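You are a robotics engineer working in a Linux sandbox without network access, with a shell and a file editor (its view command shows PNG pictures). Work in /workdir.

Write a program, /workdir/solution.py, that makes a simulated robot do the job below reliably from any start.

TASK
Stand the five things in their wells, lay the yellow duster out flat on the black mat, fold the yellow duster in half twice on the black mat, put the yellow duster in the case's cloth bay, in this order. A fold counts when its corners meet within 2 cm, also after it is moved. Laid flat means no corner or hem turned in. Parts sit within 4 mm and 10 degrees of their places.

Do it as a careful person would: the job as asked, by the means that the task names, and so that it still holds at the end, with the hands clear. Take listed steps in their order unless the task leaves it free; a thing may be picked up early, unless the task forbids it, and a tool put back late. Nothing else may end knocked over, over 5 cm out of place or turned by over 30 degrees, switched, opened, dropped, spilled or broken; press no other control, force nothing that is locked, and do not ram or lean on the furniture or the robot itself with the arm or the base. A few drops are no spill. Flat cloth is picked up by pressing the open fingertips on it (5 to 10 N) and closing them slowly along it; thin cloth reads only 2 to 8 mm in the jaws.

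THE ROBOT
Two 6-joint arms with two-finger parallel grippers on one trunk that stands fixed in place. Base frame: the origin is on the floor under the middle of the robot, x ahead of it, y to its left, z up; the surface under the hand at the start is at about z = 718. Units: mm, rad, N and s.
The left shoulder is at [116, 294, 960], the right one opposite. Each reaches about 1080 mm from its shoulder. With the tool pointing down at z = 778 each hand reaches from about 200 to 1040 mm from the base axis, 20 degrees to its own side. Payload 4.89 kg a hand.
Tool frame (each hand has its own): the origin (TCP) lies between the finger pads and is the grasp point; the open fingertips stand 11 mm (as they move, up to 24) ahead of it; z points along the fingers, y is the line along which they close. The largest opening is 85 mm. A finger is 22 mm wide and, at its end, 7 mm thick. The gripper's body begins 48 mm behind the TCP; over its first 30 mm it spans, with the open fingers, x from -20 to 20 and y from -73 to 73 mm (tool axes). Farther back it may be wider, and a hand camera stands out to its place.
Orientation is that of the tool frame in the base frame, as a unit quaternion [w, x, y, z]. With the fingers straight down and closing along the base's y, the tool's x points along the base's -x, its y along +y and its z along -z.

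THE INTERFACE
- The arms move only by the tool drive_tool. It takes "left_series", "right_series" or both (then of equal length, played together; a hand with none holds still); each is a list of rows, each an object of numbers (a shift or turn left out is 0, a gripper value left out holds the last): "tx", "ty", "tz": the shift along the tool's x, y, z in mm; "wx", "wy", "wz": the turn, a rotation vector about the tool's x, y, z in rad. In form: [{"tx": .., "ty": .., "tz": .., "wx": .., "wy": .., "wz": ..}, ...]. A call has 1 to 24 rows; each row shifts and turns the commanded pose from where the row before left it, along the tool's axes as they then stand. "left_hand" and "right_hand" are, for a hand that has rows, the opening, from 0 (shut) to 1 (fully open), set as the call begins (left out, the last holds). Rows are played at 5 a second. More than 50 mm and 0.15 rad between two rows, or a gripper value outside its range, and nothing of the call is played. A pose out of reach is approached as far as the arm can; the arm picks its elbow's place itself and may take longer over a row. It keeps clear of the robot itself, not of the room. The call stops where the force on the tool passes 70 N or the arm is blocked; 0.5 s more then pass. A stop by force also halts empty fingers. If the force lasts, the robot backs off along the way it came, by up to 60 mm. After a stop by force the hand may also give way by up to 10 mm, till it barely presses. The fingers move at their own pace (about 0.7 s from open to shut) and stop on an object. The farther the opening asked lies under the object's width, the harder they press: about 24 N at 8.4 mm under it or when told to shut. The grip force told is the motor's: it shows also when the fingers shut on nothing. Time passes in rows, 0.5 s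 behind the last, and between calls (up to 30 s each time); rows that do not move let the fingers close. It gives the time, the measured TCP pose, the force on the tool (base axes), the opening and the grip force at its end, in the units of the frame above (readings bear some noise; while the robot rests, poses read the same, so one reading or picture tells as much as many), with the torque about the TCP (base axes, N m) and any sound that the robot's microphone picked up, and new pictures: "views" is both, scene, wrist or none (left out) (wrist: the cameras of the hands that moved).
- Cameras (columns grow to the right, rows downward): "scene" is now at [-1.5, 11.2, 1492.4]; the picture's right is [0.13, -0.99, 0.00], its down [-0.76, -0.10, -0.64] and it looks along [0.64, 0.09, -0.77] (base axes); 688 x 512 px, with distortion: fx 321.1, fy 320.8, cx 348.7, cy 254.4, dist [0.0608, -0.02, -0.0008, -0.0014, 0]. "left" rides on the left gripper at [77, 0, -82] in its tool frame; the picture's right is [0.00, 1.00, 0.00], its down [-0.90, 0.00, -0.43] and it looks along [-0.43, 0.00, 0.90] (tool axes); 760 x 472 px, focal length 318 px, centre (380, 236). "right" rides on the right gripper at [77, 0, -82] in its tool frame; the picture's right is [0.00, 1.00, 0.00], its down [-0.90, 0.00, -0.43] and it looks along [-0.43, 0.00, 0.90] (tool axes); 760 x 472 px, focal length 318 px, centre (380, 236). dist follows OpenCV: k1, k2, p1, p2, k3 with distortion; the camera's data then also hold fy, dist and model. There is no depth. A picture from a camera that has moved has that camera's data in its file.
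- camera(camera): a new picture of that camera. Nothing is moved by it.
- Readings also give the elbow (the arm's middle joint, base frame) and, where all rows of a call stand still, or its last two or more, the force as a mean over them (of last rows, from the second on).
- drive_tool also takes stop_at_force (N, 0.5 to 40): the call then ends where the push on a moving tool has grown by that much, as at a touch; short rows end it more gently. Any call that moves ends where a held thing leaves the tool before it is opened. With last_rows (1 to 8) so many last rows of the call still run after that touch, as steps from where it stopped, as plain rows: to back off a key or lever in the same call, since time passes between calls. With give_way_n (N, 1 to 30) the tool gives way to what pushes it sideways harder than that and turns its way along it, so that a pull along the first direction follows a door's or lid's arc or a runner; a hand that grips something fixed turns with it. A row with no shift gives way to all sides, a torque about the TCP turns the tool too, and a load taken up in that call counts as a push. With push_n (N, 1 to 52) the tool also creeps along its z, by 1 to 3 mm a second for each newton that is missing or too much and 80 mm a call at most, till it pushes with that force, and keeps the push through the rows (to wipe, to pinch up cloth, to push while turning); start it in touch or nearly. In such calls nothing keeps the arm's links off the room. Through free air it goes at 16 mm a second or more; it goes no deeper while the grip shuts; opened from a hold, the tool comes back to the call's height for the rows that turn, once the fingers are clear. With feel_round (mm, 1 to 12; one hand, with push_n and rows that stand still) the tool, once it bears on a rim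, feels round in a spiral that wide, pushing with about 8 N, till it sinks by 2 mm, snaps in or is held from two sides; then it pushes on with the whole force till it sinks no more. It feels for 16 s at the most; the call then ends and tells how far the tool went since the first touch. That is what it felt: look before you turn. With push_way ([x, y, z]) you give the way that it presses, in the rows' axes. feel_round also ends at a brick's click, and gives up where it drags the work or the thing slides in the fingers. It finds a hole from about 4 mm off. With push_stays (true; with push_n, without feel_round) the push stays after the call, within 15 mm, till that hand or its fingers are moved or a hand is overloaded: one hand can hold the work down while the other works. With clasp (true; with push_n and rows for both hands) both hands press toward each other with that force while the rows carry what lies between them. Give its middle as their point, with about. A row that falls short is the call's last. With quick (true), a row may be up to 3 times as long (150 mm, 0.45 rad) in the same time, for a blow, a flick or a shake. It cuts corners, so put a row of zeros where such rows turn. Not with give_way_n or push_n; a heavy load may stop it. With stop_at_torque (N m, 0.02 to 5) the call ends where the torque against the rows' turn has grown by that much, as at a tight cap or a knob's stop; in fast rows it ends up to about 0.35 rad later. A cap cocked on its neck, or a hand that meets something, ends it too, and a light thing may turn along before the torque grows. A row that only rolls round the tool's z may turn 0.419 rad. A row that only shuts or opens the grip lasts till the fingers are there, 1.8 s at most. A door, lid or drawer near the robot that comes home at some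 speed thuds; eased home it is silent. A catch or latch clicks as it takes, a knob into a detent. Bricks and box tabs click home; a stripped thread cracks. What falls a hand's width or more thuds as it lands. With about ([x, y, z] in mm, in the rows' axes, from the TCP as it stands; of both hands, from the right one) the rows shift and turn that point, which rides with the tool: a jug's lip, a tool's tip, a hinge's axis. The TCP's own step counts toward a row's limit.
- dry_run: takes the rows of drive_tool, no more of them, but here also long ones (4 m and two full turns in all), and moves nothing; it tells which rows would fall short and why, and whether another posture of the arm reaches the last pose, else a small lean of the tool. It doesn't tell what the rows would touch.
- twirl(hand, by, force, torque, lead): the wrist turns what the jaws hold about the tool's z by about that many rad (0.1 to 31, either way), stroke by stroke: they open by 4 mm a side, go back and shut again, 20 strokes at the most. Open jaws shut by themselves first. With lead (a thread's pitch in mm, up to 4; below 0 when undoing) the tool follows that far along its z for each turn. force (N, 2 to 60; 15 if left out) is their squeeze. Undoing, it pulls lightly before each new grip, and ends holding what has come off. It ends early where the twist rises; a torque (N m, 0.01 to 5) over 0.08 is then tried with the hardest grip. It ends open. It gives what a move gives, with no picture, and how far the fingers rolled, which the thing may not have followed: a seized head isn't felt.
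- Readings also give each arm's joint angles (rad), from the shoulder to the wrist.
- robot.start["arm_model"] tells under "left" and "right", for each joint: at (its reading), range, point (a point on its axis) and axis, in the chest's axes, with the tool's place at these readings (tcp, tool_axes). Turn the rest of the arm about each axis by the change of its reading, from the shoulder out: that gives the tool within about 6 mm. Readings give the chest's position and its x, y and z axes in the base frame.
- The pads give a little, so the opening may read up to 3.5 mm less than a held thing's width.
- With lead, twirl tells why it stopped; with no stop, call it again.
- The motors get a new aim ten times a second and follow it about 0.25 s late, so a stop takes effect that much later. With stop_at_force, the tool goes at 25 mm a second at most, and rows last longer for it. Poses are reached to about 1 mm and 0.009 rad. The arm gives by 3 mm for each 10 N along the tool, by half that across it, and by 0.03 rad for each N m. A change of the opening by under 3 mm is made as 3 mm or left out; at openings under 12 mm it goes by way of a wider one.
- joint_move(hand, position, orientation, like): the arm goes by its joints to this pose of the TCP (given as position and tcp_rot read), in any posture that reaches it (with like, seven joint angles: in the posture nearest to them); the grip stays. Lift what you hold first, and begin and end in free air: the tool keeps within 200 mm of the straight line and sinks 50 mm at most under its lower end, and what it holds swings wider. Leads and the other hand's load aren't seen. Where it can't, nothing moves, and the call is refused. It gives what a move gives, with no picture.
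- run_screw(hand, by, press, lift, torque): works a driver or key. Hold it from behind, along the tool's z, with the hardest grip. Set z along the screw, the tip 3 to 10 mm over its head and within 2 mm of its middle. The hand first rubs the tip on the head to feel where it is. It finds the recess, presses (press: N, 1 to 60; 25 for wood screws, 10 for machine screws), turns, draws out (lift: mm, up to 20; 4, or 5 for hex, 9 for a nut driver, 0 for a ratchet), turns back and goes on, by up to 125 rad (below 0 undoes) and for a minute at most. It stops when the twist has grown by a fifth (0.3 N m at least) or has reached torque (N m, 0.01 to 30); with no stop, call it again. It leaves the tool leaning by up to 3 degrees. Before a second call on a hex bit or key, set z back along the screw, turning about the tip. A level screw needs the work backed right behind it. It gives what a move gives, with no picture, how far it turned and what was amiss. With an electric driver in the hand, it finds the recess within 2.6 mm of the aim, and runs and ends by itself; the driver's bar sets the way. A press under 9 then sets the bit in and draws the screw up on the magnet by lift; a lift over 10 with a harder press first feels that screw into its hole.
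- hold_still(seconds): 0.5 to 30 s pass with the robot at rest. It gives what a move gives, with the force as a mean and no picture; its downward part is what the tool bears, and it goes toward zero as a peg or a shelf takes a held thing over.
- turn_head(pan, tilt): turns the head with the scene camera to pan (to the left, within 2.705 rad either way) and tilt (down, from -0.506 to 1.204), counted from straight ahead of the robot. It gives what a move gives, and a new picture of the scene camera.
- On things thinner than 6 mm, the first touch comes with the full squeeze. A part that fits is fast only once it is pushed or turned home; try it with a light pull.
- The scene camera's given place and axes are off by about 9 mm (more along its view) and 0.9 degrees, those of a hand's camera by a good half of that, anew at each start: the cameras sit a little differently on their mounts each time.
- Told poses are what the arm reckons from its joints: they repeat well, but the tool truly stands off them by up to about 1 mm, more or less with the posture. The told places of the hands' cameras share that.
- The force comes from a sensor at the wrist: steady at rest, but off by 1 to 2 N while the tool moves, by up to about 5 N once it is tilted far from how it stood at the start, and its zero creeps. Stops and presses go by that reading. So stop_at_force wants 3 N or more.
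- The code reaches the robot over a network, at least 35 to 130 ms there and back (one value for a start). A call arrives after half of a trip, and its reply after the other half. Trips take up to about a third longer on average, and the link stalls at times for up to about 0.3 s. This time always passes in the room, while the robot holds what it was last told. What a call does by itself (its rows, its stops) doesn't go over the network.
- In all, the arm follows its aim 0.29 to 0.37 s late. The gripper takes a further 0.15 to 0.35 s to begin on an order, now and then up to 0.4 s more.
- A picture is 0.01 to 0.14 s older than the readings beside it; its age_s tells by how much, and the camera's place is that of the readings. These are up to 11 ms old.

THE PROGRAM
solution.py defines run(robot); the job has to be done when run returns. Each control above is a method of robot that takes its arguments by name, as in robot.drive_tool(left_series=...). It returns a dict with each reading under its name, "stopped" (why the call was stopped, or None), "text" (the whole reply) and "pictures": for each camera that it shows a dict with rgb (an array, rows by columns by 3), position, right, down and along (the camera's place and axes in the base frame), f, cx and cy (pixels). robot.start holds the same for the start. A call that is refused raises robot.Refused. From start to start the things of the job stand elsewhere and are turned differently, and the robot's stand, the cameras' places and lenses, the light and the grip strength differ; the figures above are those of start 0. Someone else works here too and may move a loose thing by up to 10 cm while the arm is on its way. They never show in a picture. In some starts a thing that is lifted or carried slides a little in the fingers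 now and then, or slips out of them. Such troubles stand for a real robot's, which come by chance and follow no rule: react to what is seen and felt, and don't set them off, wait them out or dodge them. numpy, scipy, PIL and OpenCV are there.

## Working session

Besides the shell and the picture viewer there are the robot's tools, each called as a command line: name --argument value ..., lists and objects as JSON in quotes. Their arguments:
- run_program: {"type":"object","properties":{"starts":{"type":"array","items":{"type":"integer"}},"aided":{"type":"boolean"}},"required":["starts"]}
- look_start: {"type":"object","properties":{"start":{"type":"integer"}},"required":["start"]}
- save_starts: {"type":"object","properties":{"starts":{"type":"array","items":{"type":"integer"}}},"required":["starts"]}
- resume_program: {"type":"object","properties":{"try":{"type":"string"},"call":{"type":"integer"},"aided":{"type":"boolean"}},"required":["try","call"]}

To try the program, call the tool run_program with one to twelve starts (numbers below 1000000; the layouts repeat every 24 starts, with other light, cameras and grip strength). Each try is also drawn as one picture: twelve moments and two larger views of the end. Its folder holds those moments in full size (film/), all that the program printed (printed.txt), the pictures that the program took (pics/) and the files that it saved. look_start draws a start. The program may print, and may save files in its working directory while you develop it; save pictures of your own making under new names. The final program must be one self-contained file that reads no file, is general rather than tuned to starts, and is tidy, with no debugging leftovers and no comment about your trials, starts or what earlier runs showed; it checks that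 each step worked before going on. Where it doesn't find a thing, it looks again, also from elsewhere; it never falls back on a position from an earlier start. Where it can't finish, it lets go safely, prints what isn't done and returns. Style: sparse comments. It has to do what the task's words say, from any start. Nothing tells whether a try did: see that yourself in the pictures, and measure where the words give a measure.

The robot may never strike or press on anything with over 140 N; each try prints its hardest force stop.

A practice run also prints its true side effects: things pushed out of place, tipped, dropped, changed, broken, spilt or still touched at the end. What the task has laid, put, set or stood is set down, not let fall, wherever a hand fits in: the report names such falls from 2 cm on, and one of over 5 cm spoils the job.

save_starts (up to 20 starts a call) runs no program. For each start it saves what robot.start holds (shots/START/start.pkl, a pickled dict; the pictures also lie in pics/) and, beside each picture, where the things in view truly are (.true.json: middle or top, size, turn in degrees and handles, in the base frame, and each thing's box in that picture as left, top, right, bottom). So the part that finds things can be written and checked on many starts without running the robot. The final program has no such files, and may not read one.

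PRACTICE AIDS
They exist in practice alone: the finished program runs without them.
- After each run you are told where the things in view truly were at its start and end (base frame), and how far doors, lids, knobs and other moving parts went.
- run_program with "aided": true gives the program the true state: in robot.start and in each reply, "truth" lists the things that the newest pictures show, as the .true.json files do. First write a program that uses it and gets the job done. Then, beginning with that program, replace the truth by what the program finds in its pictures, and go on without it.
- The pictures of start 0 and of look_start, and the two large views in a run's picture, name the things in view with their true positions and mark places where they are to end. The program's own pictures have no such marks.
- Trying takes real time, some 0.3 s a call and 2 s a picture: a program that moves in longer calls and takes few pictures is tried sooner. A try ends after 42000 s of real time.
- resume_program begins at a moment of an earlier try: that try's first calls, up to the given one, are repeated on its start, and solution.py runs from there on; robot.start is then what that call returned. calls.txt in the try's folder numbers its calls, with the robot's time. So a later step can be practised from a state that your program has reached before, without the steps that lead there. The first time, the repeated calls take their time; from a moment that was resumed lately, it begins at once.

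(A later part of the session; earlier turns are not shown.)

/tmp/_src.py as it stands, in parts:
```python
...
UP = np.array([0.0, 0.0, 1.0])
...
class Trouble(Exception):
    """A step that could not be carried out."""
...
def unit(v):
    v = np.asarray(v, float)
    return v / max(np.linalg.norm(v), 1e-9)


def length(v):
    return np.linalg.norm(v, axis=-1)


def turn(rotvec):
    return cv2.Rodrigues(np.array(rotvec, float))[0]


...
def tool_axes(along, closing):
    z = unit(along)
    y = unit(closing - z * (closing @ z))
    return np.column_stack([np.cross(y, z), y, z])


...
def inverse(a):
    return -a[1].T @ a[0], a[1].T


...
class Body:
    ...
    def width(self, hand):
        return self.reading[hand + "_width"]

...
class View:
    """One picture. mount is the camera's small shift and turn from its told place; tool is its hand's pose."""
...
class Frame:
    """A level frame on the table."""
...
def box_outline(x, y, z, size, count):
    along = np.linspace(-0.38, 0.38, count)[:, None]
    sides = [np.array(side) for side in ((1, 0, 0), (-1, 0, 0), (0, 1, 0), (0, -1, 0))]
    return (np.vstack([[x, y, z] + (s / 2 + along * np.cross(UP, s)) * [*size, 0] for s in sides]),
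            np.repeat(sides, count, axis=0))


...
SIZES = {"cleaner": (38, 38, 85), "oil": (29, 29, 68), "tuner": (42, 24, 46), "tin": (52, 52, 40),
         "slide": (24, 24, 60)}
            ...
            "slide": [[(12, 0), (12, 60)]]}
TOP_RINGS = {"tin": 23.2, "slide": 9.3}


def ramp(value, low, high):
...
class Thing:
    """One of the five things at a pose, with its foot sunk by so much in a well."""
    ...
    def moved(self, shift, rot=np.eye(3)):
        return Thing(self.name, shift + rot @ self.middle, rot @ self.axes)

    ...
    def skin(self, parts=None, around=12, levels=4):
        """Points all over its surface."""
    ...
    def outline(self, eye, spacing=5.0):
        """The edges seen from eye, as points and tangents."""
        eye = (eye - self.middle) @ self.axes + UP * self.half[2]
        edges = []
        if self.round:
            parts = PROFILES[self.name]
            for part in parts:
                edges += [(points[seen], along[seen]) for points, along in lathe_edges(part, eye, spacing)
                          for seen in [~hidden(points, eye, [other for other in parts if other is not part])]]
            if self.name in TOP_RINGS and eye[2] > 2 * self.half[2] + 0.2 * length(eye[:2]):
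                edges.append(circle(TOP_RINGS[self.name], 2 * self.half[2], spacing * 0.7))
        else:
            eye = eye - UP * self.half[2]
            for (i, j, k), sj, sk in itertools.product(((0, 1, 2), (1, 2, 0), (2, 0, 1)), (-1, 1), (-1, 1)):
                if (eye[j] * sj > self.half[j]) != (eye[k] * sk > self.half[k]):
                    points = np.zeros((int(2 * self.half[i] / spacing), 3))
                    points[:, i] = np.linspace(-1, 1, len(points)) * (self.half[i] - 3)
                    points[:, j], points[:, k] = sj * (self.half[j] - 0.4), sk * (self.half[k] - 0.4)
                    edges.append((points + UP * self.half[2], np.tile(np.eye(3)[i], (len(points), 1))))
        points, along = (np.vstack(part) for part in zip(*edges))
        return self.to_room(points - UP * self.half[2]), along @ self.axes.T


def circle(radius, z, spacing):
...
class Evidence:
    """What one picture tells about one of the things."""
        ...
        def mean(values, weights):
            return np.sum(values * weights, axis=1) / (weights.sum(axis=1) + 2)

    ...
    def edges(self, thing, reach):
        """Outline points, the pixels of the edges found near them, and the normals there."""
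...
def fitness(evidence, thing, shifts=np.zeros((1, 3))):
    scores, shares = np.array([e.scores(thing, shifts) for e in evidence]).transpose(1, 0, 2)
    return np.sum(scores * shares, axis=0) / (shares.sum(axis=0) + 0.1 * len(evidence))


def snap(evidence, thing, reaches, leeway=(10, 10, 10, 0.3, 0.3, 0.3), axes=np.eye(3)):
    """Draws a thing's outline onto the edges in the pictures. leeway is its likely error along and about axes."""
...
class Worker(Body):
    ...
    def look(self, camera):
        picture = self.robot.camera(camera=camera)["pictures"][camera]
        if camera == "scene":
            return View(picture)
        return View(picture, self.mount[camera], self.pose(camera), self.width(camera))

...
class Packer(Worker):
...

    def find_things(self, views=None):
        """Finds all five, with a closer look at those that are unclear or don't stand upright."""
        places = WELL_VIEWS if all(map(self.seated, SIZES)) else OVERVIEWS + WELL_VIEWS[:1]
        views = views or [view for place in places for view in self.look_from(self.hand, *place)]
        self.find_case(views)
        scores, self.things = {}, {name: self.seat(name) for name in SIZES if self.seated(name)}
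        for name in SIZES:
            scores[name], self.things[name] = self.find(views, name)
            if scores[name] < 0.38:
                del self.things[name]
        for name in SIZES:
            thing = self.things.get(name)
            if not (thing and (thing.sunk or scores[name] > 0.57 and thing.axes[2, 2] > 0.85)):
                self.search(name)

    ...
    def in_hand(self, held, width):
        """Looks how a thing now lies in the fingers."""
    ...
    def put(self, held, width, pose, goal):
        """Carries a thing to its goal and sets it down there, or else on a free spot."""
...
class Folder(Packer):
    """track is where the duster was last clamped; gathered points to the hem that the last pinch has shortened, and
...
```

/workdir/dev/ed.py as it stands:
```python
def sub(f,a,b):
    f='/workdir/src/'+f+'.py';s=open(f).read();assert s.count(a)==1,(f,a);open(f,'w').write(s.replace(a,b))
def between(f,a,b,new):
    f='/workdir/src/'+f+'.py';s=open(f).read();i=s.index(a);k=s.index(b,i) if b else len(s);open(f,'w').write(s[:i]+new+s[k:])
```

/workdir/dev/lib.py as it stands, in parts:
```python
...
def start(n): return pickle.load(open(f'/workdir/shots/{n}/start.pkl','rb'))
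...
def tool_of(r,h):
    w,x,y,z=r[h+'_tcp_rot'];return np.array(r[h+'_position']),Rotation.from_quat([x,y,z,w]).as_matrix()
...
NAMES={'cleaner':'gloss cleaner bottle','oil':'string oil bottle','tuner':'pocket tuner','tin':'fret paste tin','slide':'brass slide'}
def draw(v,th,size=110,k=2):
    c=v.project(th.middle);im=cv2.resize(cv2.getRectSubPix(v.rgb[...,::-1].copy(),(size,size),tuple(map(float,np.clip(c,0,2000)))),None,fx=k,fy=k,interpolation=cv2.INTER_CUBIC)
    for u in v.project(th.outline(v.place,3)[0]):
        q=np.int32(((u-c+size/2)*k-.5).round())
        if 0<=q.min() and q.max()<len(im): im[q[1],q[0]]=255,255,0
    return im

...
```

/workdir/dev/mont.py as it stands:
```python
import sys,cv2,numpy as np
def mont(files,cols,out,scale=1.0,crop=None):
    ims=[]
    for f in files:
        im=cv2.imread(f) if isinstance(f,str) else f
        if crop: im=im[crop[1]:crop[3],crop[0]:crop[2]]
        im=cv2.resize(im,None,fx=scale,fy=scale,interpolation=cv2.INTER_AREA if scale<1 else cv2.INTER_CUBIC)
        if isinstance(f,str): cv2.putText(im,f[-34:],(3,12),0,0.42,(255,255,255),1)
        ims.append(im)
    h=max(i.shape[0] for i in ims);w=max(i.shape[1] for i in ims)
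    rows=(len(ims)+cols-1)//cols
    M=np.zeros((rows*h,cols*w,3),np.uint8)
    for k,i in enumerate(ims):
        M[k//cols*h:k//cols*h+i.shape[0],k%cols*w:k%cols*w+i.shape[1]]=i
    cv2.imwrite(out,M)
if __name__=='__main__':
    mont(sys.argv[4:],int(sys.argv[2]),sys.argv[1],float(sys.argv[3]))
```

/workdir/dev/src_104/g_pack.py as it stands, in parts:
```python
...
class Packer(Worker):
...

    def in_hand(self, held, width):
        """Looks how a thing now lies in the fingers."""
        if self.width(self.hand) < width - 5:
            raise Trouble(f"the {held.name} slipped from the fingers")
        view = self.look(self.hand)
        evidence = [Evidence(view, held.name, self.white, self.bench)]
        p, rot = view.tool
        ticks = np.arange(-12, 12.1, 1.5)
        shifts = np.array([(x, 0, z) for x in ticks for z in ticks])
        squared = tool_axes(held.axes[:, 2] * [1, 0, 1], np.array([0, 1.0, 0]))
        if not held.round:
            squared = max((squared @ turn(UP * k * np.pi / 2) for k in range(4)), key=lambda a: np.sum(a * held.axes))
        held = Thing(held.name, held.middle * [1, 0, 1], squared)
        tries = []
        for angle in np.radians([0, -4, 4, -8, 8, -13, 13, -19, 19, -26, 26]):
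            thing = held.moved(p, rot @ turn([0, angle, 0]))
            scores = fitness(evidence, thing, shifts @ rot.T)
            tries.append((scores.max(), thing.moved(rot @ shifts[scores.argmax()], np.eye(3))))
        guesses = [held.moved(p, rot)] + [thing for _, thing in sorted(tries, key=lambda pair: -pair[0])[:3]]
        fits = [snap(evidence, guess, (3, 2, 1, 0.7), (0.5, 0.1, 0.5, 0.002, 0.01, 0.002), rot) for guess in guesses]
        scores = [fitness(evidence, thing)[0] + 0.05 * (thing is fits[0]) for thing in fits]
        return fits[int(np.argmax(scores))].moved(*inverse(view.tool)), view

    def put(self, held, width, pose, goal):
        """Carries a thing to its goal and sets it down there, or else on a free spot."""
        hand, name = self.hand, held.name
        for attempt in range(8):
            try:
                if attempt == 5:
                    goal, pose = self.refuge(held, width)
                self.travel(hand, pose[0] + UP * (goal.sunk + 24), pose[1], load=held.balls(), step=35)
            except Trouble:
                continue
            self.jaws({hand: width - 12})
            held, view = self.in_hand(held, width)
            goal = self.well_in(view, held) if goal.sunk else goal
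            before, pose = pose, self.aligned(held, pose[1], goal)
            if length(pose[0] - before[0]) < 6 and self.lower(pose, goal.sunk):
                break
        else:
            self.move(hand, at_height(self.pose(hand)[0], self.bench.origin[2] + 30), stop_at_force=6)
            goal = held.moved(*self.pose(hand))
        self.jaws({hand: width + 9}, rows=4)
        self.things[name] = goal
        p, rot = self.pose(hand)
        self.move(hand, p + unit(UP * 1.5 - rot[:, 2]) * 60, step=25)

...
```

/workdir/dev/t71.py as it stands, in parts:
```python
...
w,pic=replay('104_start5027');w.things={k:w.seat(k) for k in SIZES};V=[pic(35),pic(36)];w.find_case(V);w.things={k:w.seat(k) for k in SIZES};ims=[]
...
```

View /workdir/dev/m1.png

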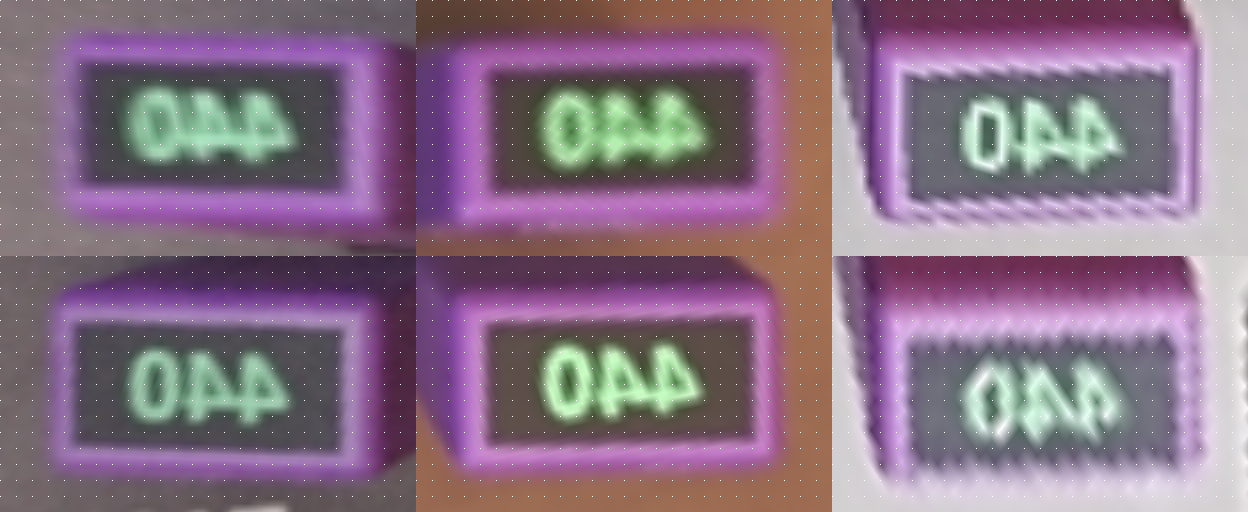

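```bash
cd /workdir && cat > dev/t74.py <<'E'
exec(open('/workdir/dev/lib.py').read())
H=pickle.load(open('/workdir/dev/tuner_held.pkl','rb'));rng=np.random.default_rng(0);out=[];ims=[]
class R: pass
r=R();r.start=start(0);w=Folder(r)
for run,n,a,white,b,t in H:
    if int(run[:3])<27: continue
    v=View(*a);w.hand='left';w.white=white;w.bench=Frame(*b);w.look=lambda h:v;w.width=lambda h:50
    if t['tilt']>30: continue
    h=Thing('tuner',t['centre'],turn(UP*np.radians(t['yaw']))).moved(*inverse(v.tool))
    h=h.moved(rng.uniform(-4,4,3),turn([0,rng.uniform(-.25,.25),0]))
    f=w.in_hand(h,24)[0].moved(*v.tool);e=(f.middle-t['centre'])@v.tool[1];out.append([*e,np.degrees(np.arccos(f.axes[2,2]))-t['tilt']])
    if length(e)>3 or abs(out[-1][3])>3.5: print(run,n,e,round(out[-1][3],1),t['tilt'],a[3]);ims.append(draw(v,f,220,1))
out=np.array(out);print(len(out),np.median(out,0),np.percentile(abs(out),[50,90,100],axis=0))
if ims: cv2.imwrite('dev/m1.png',np.hstack(ims[:7]))
E
python dev/t74.py; python - <<'E'
exec(open('/workdir/dev/ed.py').read())
sub('d_things','''            if self.name in TOP_RINGS and eye[2] > 2 * self.half[2] + 0.2 * length(eye[:2]):
''','''            if self.name in TOP_RINGS and top_seen:
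''')
sub('d_things','''        edges = []
        if self.round:''','''        edges, top_seen = [], eye[2] > 2 * self.half[2] + 0.2 * length(eye[:2])
        if self.round:''')
sub('d_things','''np.tile(np.eye(3)[i], (len(points), 1))))
''','''np.tile(np.eye(3)[i], (len(points), 1))))
            if top_seen:
                points, outward = box_outline(0, 0, 2 * self.half[2], DISPLAY, int(25 / spacing))
                edges.append((points, np.cross(UP, outward)))
''')
sub('d_things','''"slide": 9.3}
''','''"slide": 9.3}
DISPLAY = (34, 16)
''')
E
python dev/t74.py; python dev/t71.py
```

```text
027_start101 79 [-2.31  0.37  5.52] 2.8 1 42.1
027_start102 98 [-1.68  0.22  5.34] 10.3 2 24.1
027_start104 113 [-0.12  0.8   2.96] 7.0 2 24.1
027_start105 100 [-4.09  0.16  2.57] 1.5 0 42.5
027_start106 89 [-1.86  0.11  2.5 ] 1.3 2 42.1
027_start107 126 [-6.99 -0.94  6.37] 1.1 1 42.0
027_start107 129 [-3.98 -0.52  1.83] -0.4 1 42.0
027_start110 114 [-3.3  -0.81 11.1 ] 4.9 0 23.9
027_start110 117 [-1.88 -1.4   3.51] -0.1 4 23.9
027_start117 122 [-2.18 -0.47  5.64] 3.3 1 24.0
027_start118 72 [-2.    0.06  2.87] 1.4 2 24.0
027_start119 106 [-0.89  0.36 -1.73] 8.7 1 24.0
031_start103 99 [-3.1  -0.53  5.24] -2.2 3 42.5
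031_start107 87 [-6.5  -0.63  4.72] 5.0 1 42.0
031_start118 75 [-0.78  0.43  3.77] -7.6 9 24.0
031_start118 82 [-3.83  0.11  6.1 ] -5.2 10 24.0
031_start119 106 [-4.43  0.41 12.88] 5.0 1 24.0
031_start2011 82 [-3.2   0.55  4.69] 3.9 1 42.0
031_start2021 74 [ 0.06  0.37 -2.31] 6.0 0 24.1
031_start2024 88 [-2.33 -1.03  2.59] -1.4 3 24.0
031_start2028 80 [-0.12  0.17 -2.53] 3.8 0 24.1
037_start100 95 [-1.4   0.1   2.78] 0.8 0 24.0
037_start1001 86 [-0.87 -0.82  4.37] 8.3 1 24.4
037_start1001 89 [ 1.44  0.12 -4.39] -11.3 25 24.4
037_start1001 96 [ 1.85  0.19 -6.82] -12.1 26 23.9
037_start1001 99 [ 0.17 -0.11  3.54] -12.4 14 23.9
037_start1001 102 [-7.88  0.41  4.98] 2.8 5 23.9
037_start1001 105 [-5.24  0.08  2.11] -14.3 24 23.9
037_start1001 137 [-4.36 -0.81  6.4 ] -2.7 4 42.1
037_start1001 140 [ 5.7  -0.12 -7.65] 5.2 1 42.1
037_start1002 79 [ 2.97 -0.24 -3.61] 7.4 0 42.0
037_start1004 130 [-5.92 -0.25  7.49] 1.4 2 42.0
037_start1006 92 [-0.78 -0.16  7.14] 6.7 1 24.0
037_start1008 91 [-2.71 -0.08  4.02] 5.9 1 24.1
037_start107 107 [ 0.05 -0.99 -3.59] 7.1 1 42.0
037_start119 94 [-1.66  0.27  4.27] 0.0 1 24.0
037_start2016 80 [-8.86  0.73 14.47] 0.5 1 24.1
037_start2016 83 [-2.21 -0.06  2.81] 0.3 7 24.1
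037_start2016 108 [ 2.97  0.41 -1.62] 3.6 1 42.2
037_start2021 194 [ 5.81  0.4  11.39] 22.1 2 43.2
037_start2021 220 [-1.81  0.63  4.11] 3.4 0 42.0
051_start1004 153 [-2.95  0.35  3.39] 0.6 2 42.0
051_start1006 76 [-0.65  0.19  6.81] -1.6 2 24.0
051_start119 97 [-1.22 -0.36  3.46] -0.3 1 24.0
051_start2021 75 [ 3.57  0.59 -2.42] 2.8 0 24.1
051_start3000 121 [-1.07 -0.13  3.25] 9.7 1 23.9
051_start3000 128 [-0.51  0.08  1.96] 5.0 0 23.9
051_start3000 135 [-3.34 -0.36 -0.34] -5.2 12 23.9
051_start3001 85 [ 0.62 -0.34 -3.18] 1.2 1 24.1
051_start3002 86 [ 4.31 -0.28 -4.5 ] 5.5 1 42.3
051_start3004 88 [-1.06 -0.58  1.13] 4.4 2 42.0
051_start3005 72 [2.22 0.56 0.74] 3.8 1 23.9
051_start47 87 [ 4.24 -0.1  -9.77] 6.7 0 41.9
073_start11 92 [-3.94 -0.2   5.34] -0.5 1 24.1
073_start11 95 [-0.44 -0.13  3.02] 4.2 3 24.1
073_start3007 113 [-7.66  0.04 10.67] 1.8 1 42.0
073_start3007 116 [ 1.49  0.21 -1.94] 4.7 1 42.0
073_start3008 83 [-2.93 -0.4   9.12] 5.2 0 23.9
073_start3008 86 [-0.81 -0.19  3.54] -2.5 3 23.9
073_start3009 89 [-2.01 -0.27  0.67] 3.8 0 23.9
073_start5 146 [-4.99 -0.81  7.79] 1.9 1 42.0
079_start11 92 [-2.25 -0.08  5.19] 2.4 3 24.1
079_start13 85 [-7.38  0.06  7.43] 1.9 0 24.0
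079_start19 85 [-2.1  -0.36  0.28] 8.8 1 42.0
079_start3006 81 [-4.35  0.72  4.96] 1.1 2 23.9
079_start3006 84 [-1.94  0.48  2.3 ] 4.6 6 23.9
079_start3008 83 [-3.7  -0.64  9.07] 6.9 1 23.9
079_start5 81 [-1.99 -0.74  3.64] 1.5 1 42.0
079_start5 88 [ 0.55 -0.16 -0.91] -4.1 6 42.0
079_start5 95 [-6.14  0.14  9.54] -0.4 6 42.0
079_start5 102 [-1.39 -0.62  2.96] -0.1 3 42.0
086_start4000 85 [ 2.86 -0.32 -1.77] -8.7 10 41.9
086_start4002 98 [-1.13 -0.13  1.92] 4.4 1 42.0
086_start4003 92 [-1.71 -0.02 -1.69] 4.4 1 41.9
086_start4005 136 [-0.72 -0.01  1.79] 4.4 2 23.9
087_start4006 72 [-2.32 -0.48 10.12] 6.7 1 24.0
087_start4008 116 [-7.04  0.83  3.6 ] 8.6 1 24.0
087_start4009 86 [ 0.38 -0.42 -0.63] 8.8 0 24.1
087_start4010 92 [-2.57  0.34  4.8 ] -0.8 2 41.9
087_start4010 95 [-2.27  0.25  4.25] 0.8 2 41.9
088_start4006 72 [-3.98  0.43  4.97] 0.1 1 24.0
088_start4011 86 [-0.64 -0.4   2.91] 5.1 1 42.2
088_start4013 83 [-4.48 -0.28  6.87] 1.1 1 42.0
088_start4013 86 [-3.95  0.28  7.91] -2.1 3 42.0
088_start4014 85 [0.1  0.07 0.55] 4.6 1 24.2
089_start4012 141 [ 0.65 -0.27 -2.96] -0.0 1 41.9
089_start4016 83 [-4.6  -0.06  5.89] 0.0 1 23.9
089_start4016 86 [-3.39  0.27  4.94] -5.2 7 23.9
089_start4017 89 [-5.3 -0.  12. ] 7.6 0 23.9
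089_start4018 150 [-7.25 -0.33 11.87] 3.9 2 42.0
089_start4019 92 [ 0.82  0.18 -4.44] 1.4 0 42.2
091_start4020 86 [-1.88 -0.35  2.67] 0.7 1 24.0
091_start4020 89 [-5.26  0.21  6.49] -1.0 5 24.0
091_start4021 96 [-2.99 -0.22  3.16] 1.4 1 24.0
091_start4022 123 [-3.36 -1.36  2.75] 2.1 1 42.0
091_start4023 91 [-0.8   0.88  2.94] 17.7 0 24.1
091_start4025 128 [-1.44  0.14  3.31] 10.0 1 23.9
091_start4026 99 [-0.62  0.34  0.33] 3.6 2 42.4
091_start4028 84 [ 3.68  0.17 -2.52] 2.3 2 42.2
091_start4029 125 [-6.73  0.44  4.22] 5.9 1 24.1
091_start4030 72 [ 1.27  0.86 -4.47] -0.3 1 24.1
091_start4031 97 [-4.14  0.23  8.94] 2.4 1 24.1
128 [-1.63 -0.01  2.64  1.96] [[ 1.91  0.31  3.09  2.77]
 [ 5.42  0.81  8.22  8.66]
 [ 8.86  1.4  14.47 22.07]]
027_start101 79 [-2.41  0.42  5.59] 2.6 1 42.1
027_start102 98 [-6.36  0.31 10.46] 0.6 2 24.1
027_start104 113 [-1.02  0.7   2.39] 6.9 2 24.1
027_start105 100 [-4.2   0.19  2.29] 0.7 0 42.5
027_start107 126 [-4.8  -0.86  3.56] -0.4 1 42.0
027_start107 129 [-3.76 -0.55  1.31] 1.5 1 42.0
027_start110 114 [-3.5  -0.88  7.13] 4.1 0 23.9
027_start110 117 [-2.08 -1.35  3.68] -0.5 4 23.9
027_start117 122 [-1.95 -0.49  4.9 ] 1.8 1 24.0
027_start118 72 [-2.46  0.05  2.79] -1.9 2 24.0
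027_start119 106 [-2.23  0.25  2.52] -0.5 1 24.0
031_start107 87 [-6.43 -0.62  4.78] 4.3 1 42.0
031_start118 75 [-2.07  0.37  3.73] -8.8 9 24.0
031_start118 82 [-6.24  0.    6.6 ] -0.4 10 24.0
031_start119 106 [ 4.36  0.56 -4.49] 6.4 1 24.0
031_start2011 82 [-4.29  0.72  8.32] 0.3 1 42.0
031_start2021 74 [0.78 0.34 0.54] 13.0 0 24.1
031_start2024 88 [-3.58 -1.08  3.48] -0.7 3 24.0
031_start2028 80 [ 1.37  0.06 -1.01] 4.1 0 24.1
037_start1001 86 [-1.13 -0.8   2.44] 8.3 1 24.4
037_start1001 89 [1.21 0.27 1.77] -24.4 25 24.4
037_start1001 96 [  3.59   0.11 -12.08] -11.7 26 23.9
037_start1001 99 [ 0.25 -0.02  3.52] -12.7 14 23.9
037_start1001 102 [-7.61  0.47  5.16] 3.5 5 23.9
037_start1001 105 [-3.06  0.14 -5.26] -22.8 24 23.9
037_start1001 137 [-5.2  -0.89  8.67] 1.0 4 42.1
037_start1001 140 [-1.76  0.07  3.26] 0.7 1 42.1
037_start1004 130 [-7.52 -0.2   7.62] -0.6 2 42.0
037_start1006 92 [-1.5  -0.1   6.15] 2.8 1 24.0
037_start1008 91 [-1.19 -0.04 -0.1 ] 4.3 1 24.1
037_start107 107 [-6.62 -0.95  3.66] 3.3 1 42.0
037_start119 94 [-2.4   0.33  6.51] 0.6 1 24.0
037_start2005 79 [ 1.94  0.2  -3.53] 3.6 0 23.9
037_start2016 80 [-3.36  0.5   3.59] -0.7 1 24.1
037_start2016 83 [-2.23  0.03  2.69] 0.5 7 24.1
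037_start2016 108 [0.99 0.41 1.71] 6.2 1 42.2
037_start2021 194 [ 6.38  0.36 -5.14] 10.2 2 43.2
037_start2021 220 [-1.46  0.66  2.77] 3.4 0 42.0
051_start1002 81 [0.66 0.14 3.64] 1.2 0 42.0
051_start1004 153 [-3.04  0.4   3.22] 1.2 2 42.0
051_start1006 76 [0.3  0.14 3.92] -1.6 2 24.0
051_start119 97 [-4.24 -0.14  3.7 ] 11.3 1 24.0
051_start2021 75 [ 2.97  0.52 -2.59] 1.9 0 24.1
051_start3000 121 [ 0.89 -0.1  -2.9 ] 9.6 1 23.9
051_start3000 135 [-3.28 -0.44  0.4 ] -4.1 12 23.9
051_start3002 86 [ 3.4  -0.32 -0.46] 12.7 1 42.3
051_start3004 88 [-1.36 -0.63  1.23] 4.2 2 42.0
051_start3005 72 [-0.58  0.6   3.07] 1.2 1 23.9
073_start11 92 [ 1.68 -0.01 -5.31] 8.8 1 24.1
073_start11 95 [-1.77 -0.22  2.65] 3.9 3 24.1
073_start3007 113 [-1.43  0.07  0.96] 7.5 1 42.0
073_start3007 116 [-4.43  0.27  5.11] 5.1 1 42.0
073_start3008 83 [-4.81 -0.16  7.15] 5.7 0 23.9
073_start3008 86 [-1.01 -0.17  2.96] -2.0 3 23.9
073_start3009 89 [-5.33 -0.16  5.6 ] 1.1 0 23.9
079_start13 85 [-7.06  0.1   7.21] 2.4 0 24.0
079_start19 85 [ 0.58 -0.38 -2.1 ] 3.8 1 42.0
079_start3006 81 [-2.38  0.64  2.73] 0.2 2 23.9
079_start3006 84 [-2.79  0.39  4.59] 1.1 6 23.9
079_start3008 83 [-4.04 -0.7   3.59] 0.9 1 23.9
079_start5 81 [-2.43 -0.72  3.99] -0.7 1 42.0
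079_start5 88 [ 2.08 -0.16 -2.89] -4.6 6 42.0
079_start5 95 [-3.58  0.21  6.46] -1.6 6 42.0
079_start5 102 [ 0.92 -0.44 -4.32] 4.3 3 42.0
086_start4000 85 [ 2.51 -0.27 -2.2 ] -7.1 10 41.9
086_start4003 85 [-5.59 -0.15  3.16] 6.1 3 41.9
086_start4003 92 [ 1.65  0.05 -0.61] 7.4 1 41.9
086_start4005 136 [-0.7   0.02  1.77] 4.0 2 23.9
087_start4008 116 [-7.55  0.73  3.3 ] 8.7 1 24.0
087_start4010 92 [-3.61  0.22  6.21] -1.7 2 41.9
087_start4010 95 [-2.2   0.25  3.78] 0.9 2 41.9
088_start4009 86 [ 1.91 -0.39 -4.32] 8.0 0 24.1
088_start4011 86 [-0.49 -0.37  2.74] 5.1 1 42.2
088_start4013 83 [-2.2  -0.2   3.55] -0.7 1 42.0
088_start4013 86 [-2.98  0.39  4.29] -0.5 3 42.0
089_start4016 83 [-3.46 -0.12  2.22] 3.7 1 23.9
089_start4017 89 [-6.79  0.04  5.53] 5.1 0 23.9
089_start4018 150 [ 2.38 -0.38  1.16] 7.2 2 42.0
089_start4019 92 [ 1.63  0.24 -3.32] 3.4 0 42.2
091_start4020 86 [-4.03 -0.46  3.64] 0.3 1 24.0
091_start4020 89 [-0.92  0.07  1.18] -4.6 5 24.0
091_start4021 96 [-2.21 -0.11  2.56] 5.7 1 24.0
091_start4022 123 [-2.82 -1.26  2.88] 2.0 1 42.0
091_start4023 91 [-2.64  0.79  3.29] 0.3 0 24.1
091_start4029 125 [-6.16  0.52  4.35] 5.8 1 24.1
091_start4030 72 [ 2.32  0.72 -2.58] 12.7 1 24.1
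091_start4031 97 [-5.84  0.29  8.25] 2.0 1 24.1
128 [-1.25  0.04  1.66  1.5 ] [[ 1.86  0.28  2.58  2.27]
 [ 5.41  0.72  6.17  8.39]
 [ 7.61  1.35 12.08 24.38]]
cleaner [0.68] [ 0.81 -0.16 -0.1 ]
oil [0.74] [ 0.33  0.5  -0.03]
tuner [0.42] [ 0.42 -0.62 -0.01]
free 0.7772773664677626 [-4.85 -0.04  9.52] [-0.23 -0.01  0.97]
tin [0.52] [0.39 0.07 0.  ]
slide [0.61] [-0.35  0.15 -0.  ]
[ 3.55 -0.99 25.86] [-0.24 -0.01 -0.97]
30 [ 0.06 -0.03 35.47] 4.9 [-6.05 -0.39 33.45] [0.29 0.   0.96] [-183.95  -78.22   47.  ]
31 [ 0.84 -0.02 35.5 ] 4.1 [ 1.39 -0.01 45.91] [0.13 0.   0.99] [-183.83  -78.13   47.  ]
32 [ 6.14 -0.09 33.49] -5.3 [ 5.85  1.2  47.85] [-0.03  0.    1.  ] [-183.45  -78.76   47.  ]
33 [ 5.96 -0.08 34.06] -6.1 [-2.24 -1.37 38.36] [ 0.09 -0.    1.  ] [-183.86  -78.58   47.  ]
34 [ 1.26  0.04 37.63] -18.9 [-4.26 -0.52 40.06] [-0.19 -0.    0.98] [-183.33  -78.48   47.  ]
```

```bash
cd /workdir && cat > dev/t72.py <<'E'
exec(open('/workdir/dev/lib.py').read())
H=[]
for f in sorted(glob.glob('/workdir/runs/*/log2.pkl')):
    run=f.split('/')[-2]
    if int(run[:3])<37: continue
    D=pickle.load(open(f,'rb'))
    if 'log' not in D: continue
    h=D['hand']
    for r in D['log']:
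        if h not in r['pictures'] or r.get('k',0)>0 or r[h+'_grip_force']<5 or r[h+'_width']<15: continue
        T={t['name']:t for t in r.get('truth',[])};tool=tool_of(r,h);a=(r['pictures'][h],D['mount'][h],tool,r[h+'_width'])
        c=[(length(tool[0]-T[v]['centre']),k) for k,v in NAMES.items() if v in T and abs((T[v]['centre']-tool[0])@tool[1][:,1])<3 and min(abs(np.array(SIZES[k][:2])-r[h+'_width']))<2]
        if c and min(c)[0]<60: H.append((min(c)[1],run,r['n'],a,D['white'],D['bench'],T[NAMES[min(c)[1]]]))
print(collections.Counter(h[0] for h in H))
for k in SIZES: pickle.dump([h[1:] for h in H if h[0]==k],open('/workdir/dev/held_%s.pkl'%k,'wb'))
E
python dev/t72.py; rm dev/tuner_held.pkl
cat > dev/t74.py <<'E'
exec(open('/workdir/dev/lib.py').read())
class R: pass
r=R();r.start=start(0);w=Folder(r);ims=[];amp=float(sys.argv[1])
for name in sys.argv[2:]:
  H=pickle.load(open('/workdir/dev/held_%s.pkl'%name,'rb'));rng=np.random.default_rng(0);out=[];t0=time.time()
  for run,n,a,white,b,t in H[::1 if name=='tuner' else 2]:
    v=View(*a);w.hand='left';w.white=white;w.bench=Frame(*b);w.look=lambda h:v;w.width=lambda h:90
    if t['tilt']>30: continue
    h=Thing(name,t['centre'],turn(UP*np.radians(t['yaw']))).moved(*inverse(v.tool))
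    h=h.moved(rng.uniform(-4,4,3)*amp,turn([0,rng.uniform(-.25,.25)*amp,0]))
    f=w.in_hand(h,24)[0].moved(*v.tool);e=f.middle-t['centre'];out.append([length(e[:2]),e[2],np.degrees(np.arccos(f.axes[2,2]))-t['tilt'],e@unit(f.middle-v.place)])
    if length(e)>3.5 or abs(out[-1][2])>4.5: ims.append(draw(v,f,220,1));cv2.putText(ims[-1],'%.1f %.1f %.1f t%d'%(*out[-1][:3],t['tilt']),(2,12),0,.45,(255,255,255))
  out=np.array(out);print(amp,name,len(out),'bias',np.median(out,0)[1:],'p50,90,100 (xy,z,tilt)',*np.percentile(abs(out[:,:3]),[50,90,100],axis=0).round(1),'%.1fs'%((time.time()-t0)/len(out)))
if ims:
    ims=ims[:21];ims+=[ims[0]*0]*(-len(ims)%7);cv2.imwrite('dev/m%d.png'%(1+(amp>.5)),np.vstack([np.hstack(ims[i:i+7]) for i in range(0,len(ims),7)]))
E
cat > dev/ih.sh <<'E'
cd /workdir; python dev/t74.py 0.15 "$@" > /tmp/o1 & python dev/t74.py 1 "$@" > /tmp/o2; wait; cat /tmp/o1 /tmp/o2
E
bash dev/ih.sh tuner tin oil cleaner slide
```

```text
Counter({'tuner': 109, 'slide': 95, 'oil': 82, 'tin': 74, 'cleaner': 59})
0.15 tuner 102 bias [-0.6  -0.3   0.84] p50,90,100 (xy,z,tilt) [0.9 0.6 0.9] [2.  1.6 4.7] [11.9 10.5 20.9] 0.1s
0.15 tin 37 bias [ 0.14 -0.29 -0.25] p50,90,100 (xy,z,tilt) [0.5 0.3 0.5] [1.4 1.1 1.4] [2.8 1.5 2.5] 0.2s
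0.15 oil 39 bias [-0.49  0.17  0.31] p50,90,100 (xy,z,tilt) [0.7 0.5 0.5] [1.3 1.3 1.3] [2.7 3.2 3.1] 0.1s
0.15 cleaner 30 bias [-0.55  0.33  0.71] p50,90,100 (xy,z,tilt) [0.7 0.6 0.4] [1.3 1.3 1. ] [1.6 1.6 1.3] 0.1s
0.15 slide 48 bias [ 0.12  0.35 -0.05] p50,90,100 (xy,z,tilt) [0.6 0.4 0.5] [1.2 1.  1.1] [1.5 2.9 6.7] 0.2s
1.0 tuner 102 bias [-1.22  1.14  1.65] p50,90,100 (xy,z,tilt) [1.7 1.9 2.6] [5.2 5.9 8.3] [10.3 12.2 13.7] 0.1s
1.0 tin 37 bias [-0.23  0.6   0.48] p50,90,100 (xy,z,tilt) [1.1 1.1 0.9] [6.8 3.8 6.9] [9.2 5.4 8.6] 0.2s
1.0 oil 39 bias [-1.25  1.34  0.59] p50,90,100 (xy,z,tilt) [2.1 1.8 1.4] [4.9 4.8 7.2] [ 7.7 12.2 12.8] 0.1s
1.0 cleaner 30 bias [-1.69  3.39  2.75] p50,90,100 (xy,z,tilt) [2.9 1.7 3.4] [ 8.7  5.2 10. ] [12.3 12.7 15.1] 0.1s
1.0 slide 48 bias [-0.59  1.43  1.37] p50,90,100 (xy,z,tilt) [2.5 1.9 1.6] [5.9 5.5 5.2] [9.3 8.2 9.6] 0.2s
```

```bash
cd /workdir && python - <<'E'
exec(open('/workdir/dev/ed.py').read())
between('g_pack','    def in_hand','    def put(','''    def in_hand(self, held, width):
        """Looks how a thing now lies in the fingers; it may have slid and turned between the pads."""
        def slid(angle, depth):
            thing = Thing(held.name, held.middle + sight * depth, turn(rot[:, 1] * angle) @ held.axes)
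            scores = fitness(evidence, thing, shifts)
            return scores.max(), thing.moved(shifts[scores.argmax()])

        def likelihood(thing):
            return fitness(evidence, thing)[0] - 0.004 * length(thing.skin() - held.skin()).mean()

        if self.width(self.hand) < width - 5:
            raise Trouble(f"the {held.name} slipped from the fingers")
        view = self.look(self.hand)
        evidence = [Evidence(view, held.name, self.white, self.bench)]
        p, rot = view.tool
        squared = tool_axes(held.axes[:, 2] * [1, 0, 1], np.array([0, 1.0, 0]))
        if not held.round:
            squared = max((squared @ turn(UP * k * np.pi / 2) for k in range(4)), key=lambda a: np.sum(a * held.axes))
        held = Thing(held.name, held.middle * [1, 0, 1], squared).moved(p, rot)
        sight = unit(held.middle - view.place)
        shifts = np.cross(sight, rot[:, 1]) * np.arange(-15, 15.1, 0.5)[:, None]
        tries = [slid(angle, depth) for angle in np.radians(np.arange(-28, 29, 3.5)) for depth in range(-14, 15, 2)]
        guesses = [held] + [thing for _, thing in sorted(tries, key=lambda pair: -pair[0])[:8]]
        fits = [snap(evidence, guess, (1.5, 1, 0.7), (1, 0.1, 1, 0.002, 0.02, 0.002), rot) for guess in guesses]
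        return max(fits, key=likelihood).moved(*inverse(view.tool)), view

''')
E
bash dev/ih.sh tuner tin oil cleaner slide; python dev/t71.py | tail -5; python dev/t74.py 1 tuner oil >/dev/null
```

```text
0.15 tuner 102 bias [-1.9   0.1   2.63] p50,90,100 (xy,z,tilt) [1.8 1.9 0.7] [2.9 3.5 2.3] [ 8.1  8.6 11. ] 0.3s
0.15 tin 37 bias [ 0.45  0.16 -0.61] p50,90,100 (xy,z,tilt) [0.7 0.6 0.5] [1.3 1.6 1.3] [1.9 2.1 5.4] 0.4s
0.15 oil 39 bias [-0.42  0.39 -0.15] p50,90,100 (xy,z,tilt) [0.9 0.9 0.6] [2.3 2.2 2.2] [3.6 4.2 3.1] 0.4s
0.15 cleaner 30 bias [-1.22  0.62  1.77] p50,90,100 (xy,z,tilt) [1.5 1.2 0.6] [3.  2.1 1.6] [5.2 5.1 2.7] 0.5s
0.15 slide 48 bias [ 0.09  0.29 -0.12] p50,90,100 (xy,z,tilt) [0.7 0.5 0.4] [1.3 1.1 0.7] [1.6 2.1 1.5] 0.4s
1.0 tuner 102 bias [-1.93  0.23  2.69] p50,90,100 (xy,z,tilt) [1.9 1.9 0.7] [3.2 3.5 2.4] [ 6.5  6.5 10.3] 0.3s
1.0 tin 37 bias [ 0.36  0.28 -0.61] p50,90,100 (xy,z,tilt) [0.6 0.6 0.7] [1.5 1.7 1.3] [1.7 1.9 5.4] 0.5s
1.0 oil 39 bias [-1.13  0.54  0.46] p50,90,100 (xy,z,tilt) [0.9 1.3 0.7] [2.5 2.9 2. ] [3.8 3.8 3.1] 0.4s
1.0 cleaner 30 bias [-1.23  0.56  2.1 ] p50,90,100 (xy,z,tilt) [1.8 1.2 0.6] [3.6 2.4 2.1] [10.1  4.3  4.9] 0.5s
1.0 slide 48 bias [0.12 0.28 0.08] p50,90,100 (xy,z,tilt) [0.7 0.6 0.4] [1.7 1.5 0.9] [3.3 4.2 9. ] 0.4s
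30 [ 3.16 -0.05 35.92] -7.1 [-3.14 -0.38 32.35] [0.09 0.   1.  ] [-183.94  -78.22   47.  ]
31 [ 3.2  -0.05 35.19] -9.8 [ 3.83  0.11 46.08] [-0.11  0.    0.99] [-183.89  -78.22   47.  ]
32 [ 4.66 -0.08 33.47] -17.1 [ 4.37  1.2  47.96] [-0.23 -0.    0.97] [-183.46  -78.77   47.  ]
33 [ 4.58 -0.09 34.57] -14.2 [-3.72 -1.34 38.14] [-0.05 -0.    1.  ] [-183.84  -78.6    47.  ]
34 [ 5.95 -0.04 31.95] -20.7 [ 1.19 -0.44 45.05] [-0.22  0.    0.97] [-183.35  -78.46   47.  ]
```

View /workdir/dev/m2.png

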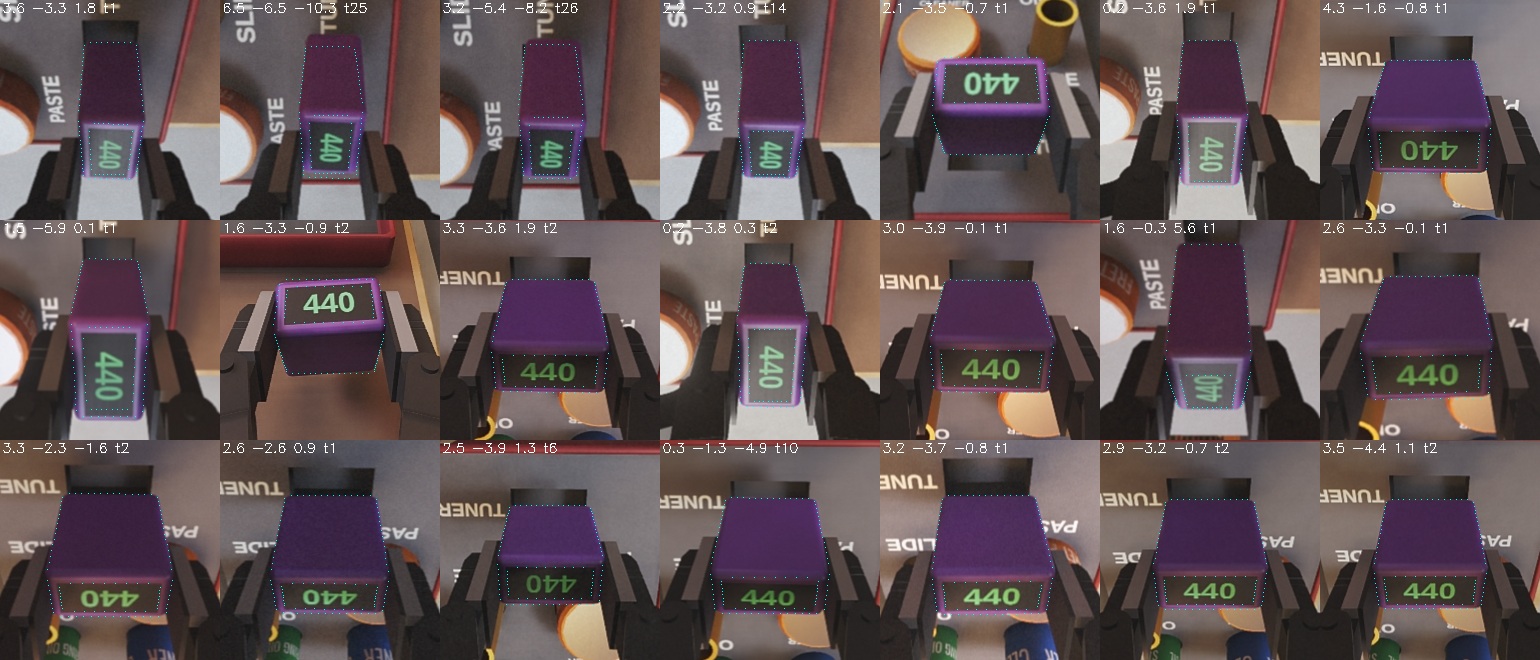

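```bash
cd /workdir && ls && ls src dev | head -150 && wc -l src/* solution.py && diff -r src dev/src_104
```

```text
__pycache__
dev
pics
runs
shots
solution.py
src
start0
dev:
b.sh
cal
cl.py
cm.py
ct.sh
ed.py
fe.py
gaps092.pkl
h_fold_twohand.py
held_cleaner.pkl
held_oil.pkl
held_slide.pkl
held_tin.pkl
held_tuner.pkl
ih.sh
kin.py
kp.py
lib.py
m1.png
m2.png
mkcal.py
mock.py
mont.py
pc.py
pl.py
pt.sh
pv.py
shots.pkl
solution_092.py
solution_096.py
solution_101.py
solution_104.py
spreads.pkl
src_051
src_092
src_096
src_101
src_104
stands.npy
t1.py
t10.py
t11.py
t12.py
t13.py
t14.py
t15.py
t16.py
t17.py
t18.py
t19.py
t2.py
t20.py
t21.py
t22.py
t23.py
t24.py
t25.py
t26.py
t3.py
t30.py
t31.py
t32.py
t33.py
t34.py
t35.py
t36.py
t37.py
t38.py
t39.py
t4.py
t40.py
t41.py
t42.py
t43.py
t44.py
t45.py
t46.py
t47.py
t48.py
t49.py
t5.py
t50.py
t51.py
t52.py
t53.py
t54.py
t55.py
t56.py
t57.py
t58.py
t59.py
t6.py
t60.py
t61.py
t62.py
t63.py
t64.py
t65.py
t66.py
t67.py
t68.py
t69.py
t7.py
t70.py
t71.py
t72.py
t73.py
t74.py
t8.py
t9.py
which
z2.py
z3.py
zz.py

src:
a_base.py
b_view.py
c_space.py
d_things.py
e_cloth.py
f_job.py
g_pack.py
h_fold.py
i_run.py
x_all.py
x_c1.py
x_c2.py
x_c3.py
x_common.py
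x_dry.py
x_e.py
x_e2.py
x_exp1.py
x_exp2.py
x_exp3.py
x_exp4.py
x_exp5.py
x_exp6.py
x_exp7.py
x_exp8.py
x_f2.py
x_g.py
x_go.py
x_h.py
x_p1.py
x_p2.py
x_p3.py
   192 src/a_base.py
   115 src/b_view.py
   262 src/c_space.py
   316 src/d_things.py
   174 src/e_cloth.py
   163 src/f_job.py
   390 src/g_pack.py
   383 src/h_fold.py
    30 src/i_run.py
    10 src/x_all.py
    18 src/x_c1.py
     7 src/x_c2.py
    10 src/x_c3.py
    47 src/x_common.py
    23 src/x_dry.py
    14 src/x_e.py
     7 src/x_e2.py
    30 src/x_exp1.py
    28 src/x_exp2.py
    14 src/x_exp3.py
    21 src/x_exp4.py
    24 src/x_exp5.py
    25 src/x_exp6.py
    16 src/x_exp7.py
    17 src/x_exp8.py
    19 src/x_f2.py
    20 src/x_g.py
     4 src/x_go.py
    66 src/x_h.py
    20 src/x_p1.py
    33 src/x_p2.py
    33 src/x_p3.py
    28 src/x_p4.py
    14 src/x_p5.py
     9 src/x_p6.py
     5 src/x_pack.py
    10 src/x_r.py
    24 src/x_rel.py
    73 src/x_trace.py
  2018 solution.py
  4712 total
diff -r src/d_things.py dev/src_104/d_things.py
13d12
< DISPLAY = (34, 16)
95c94
<         edges, top_seen = [], eye[2] > 2 * self.half[2] + 0.2 * length(eye[:2])
---
>         edges = []
101c100
<             if self.name in TOP_RINGS and top_seen:
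---
>             if self.name in TOP_RINGS and eye[2] > 2 * self.half[2] + 0.2 * length(eye[:2]):
111,113d109
<             if top_seen:
<                 points, outward = box_outline(0, 0, 2 * self.half[2], DISPLAY, int(25 / spacing))
<                 edges.append((points, np.cross(UP, outward)))
diff -r src/g_pack.py dev/src_104/g_pack.py
204,212c204
<         """Looks how a thing now lies in the fingers; it may have slid and turned between the pads."""
<         def slid(angle, depth):
<             thing = Thing(held.name, held.middle + sight * depth, turn(rot[:, 1] * angle) @ held.axes)
<             scores = fitness(evidence, thing, shifts)
<             return scores.max(), thing.moved(shifts[scores.argmax()])
< 
<         def likelihood(thing):
<             return fitness(evidence, thing)[0] - 0.004 * length(thing.skin() - held.skin()).mean()
< 
---
>         """Looks how a thing now lies in the fingers."""
217a210,211
>         ticks = np.arange(-12, 12.1, 1.5)
>         shifts = np.array([(x, 0, z) for x in ticks for z in ticks])
221,227c215,224
<         held = Thing(held.name, held.middle * [1, 0, 1], squared).moved(p, rot)
<         sight = unit(held.middle - view.place)
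<         shifts = np.cross(sight, rot[:, 1]) * np.arange(-15, 15.1, 0.5)[:, None]
<         tries = [slid(angle, depth) for angle in np.radians(np.arange(-28, 29, 3.5)) for depth in range(-14, 15, 2)]
<         guesses = [held] + [thing for _, thing in sorted(tries, key=lambda pair: -pair[0])[:8]]
<         fits = [snap(evidence, guess, (1.5, 1, 0.7), (1, 0.1, 1, 0.002, 0.02, 0.002), rot) for guess in guesses]
<         return max(fits, key=likelihood).moved(*inverse(view.tool)), view
---
>         held = Thing(held.name, held.middle * [1, 0, 1], squared)
>         tries = []
>         for angle in np.radians([0, -4, 4, -8, 8, -13, 13, -19, 19, -26, 26]):
>             thing = held.moved(p, rot @ turn([0, angle, 0]))
>             scores = fitness(evidence, thing, shifts @ rot.T)
>             tries.append((scores.max(), thing.moved(rot @ shifts[scores.argmax()], np.eye(3))))
>         guesses = [held.moved(p, rot)] + [thing for _, thing in sorted(tries, key=lambda pair: -pair[0])[:3]]
>         fits = [snap(evidence, guess, (3, 2, 1, 0.7), (0.5, 0.1, 0.5, 0.002, 0.01, 0.002), rot) for guess in guesses]
>         scores = [fitness(evidence, thing)[0] + 0.05 * (thing is fits[0]) for thing in fits]
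>         return fits[int(np.argmax(scores))].moved(*inverse(view.tool)), view
```

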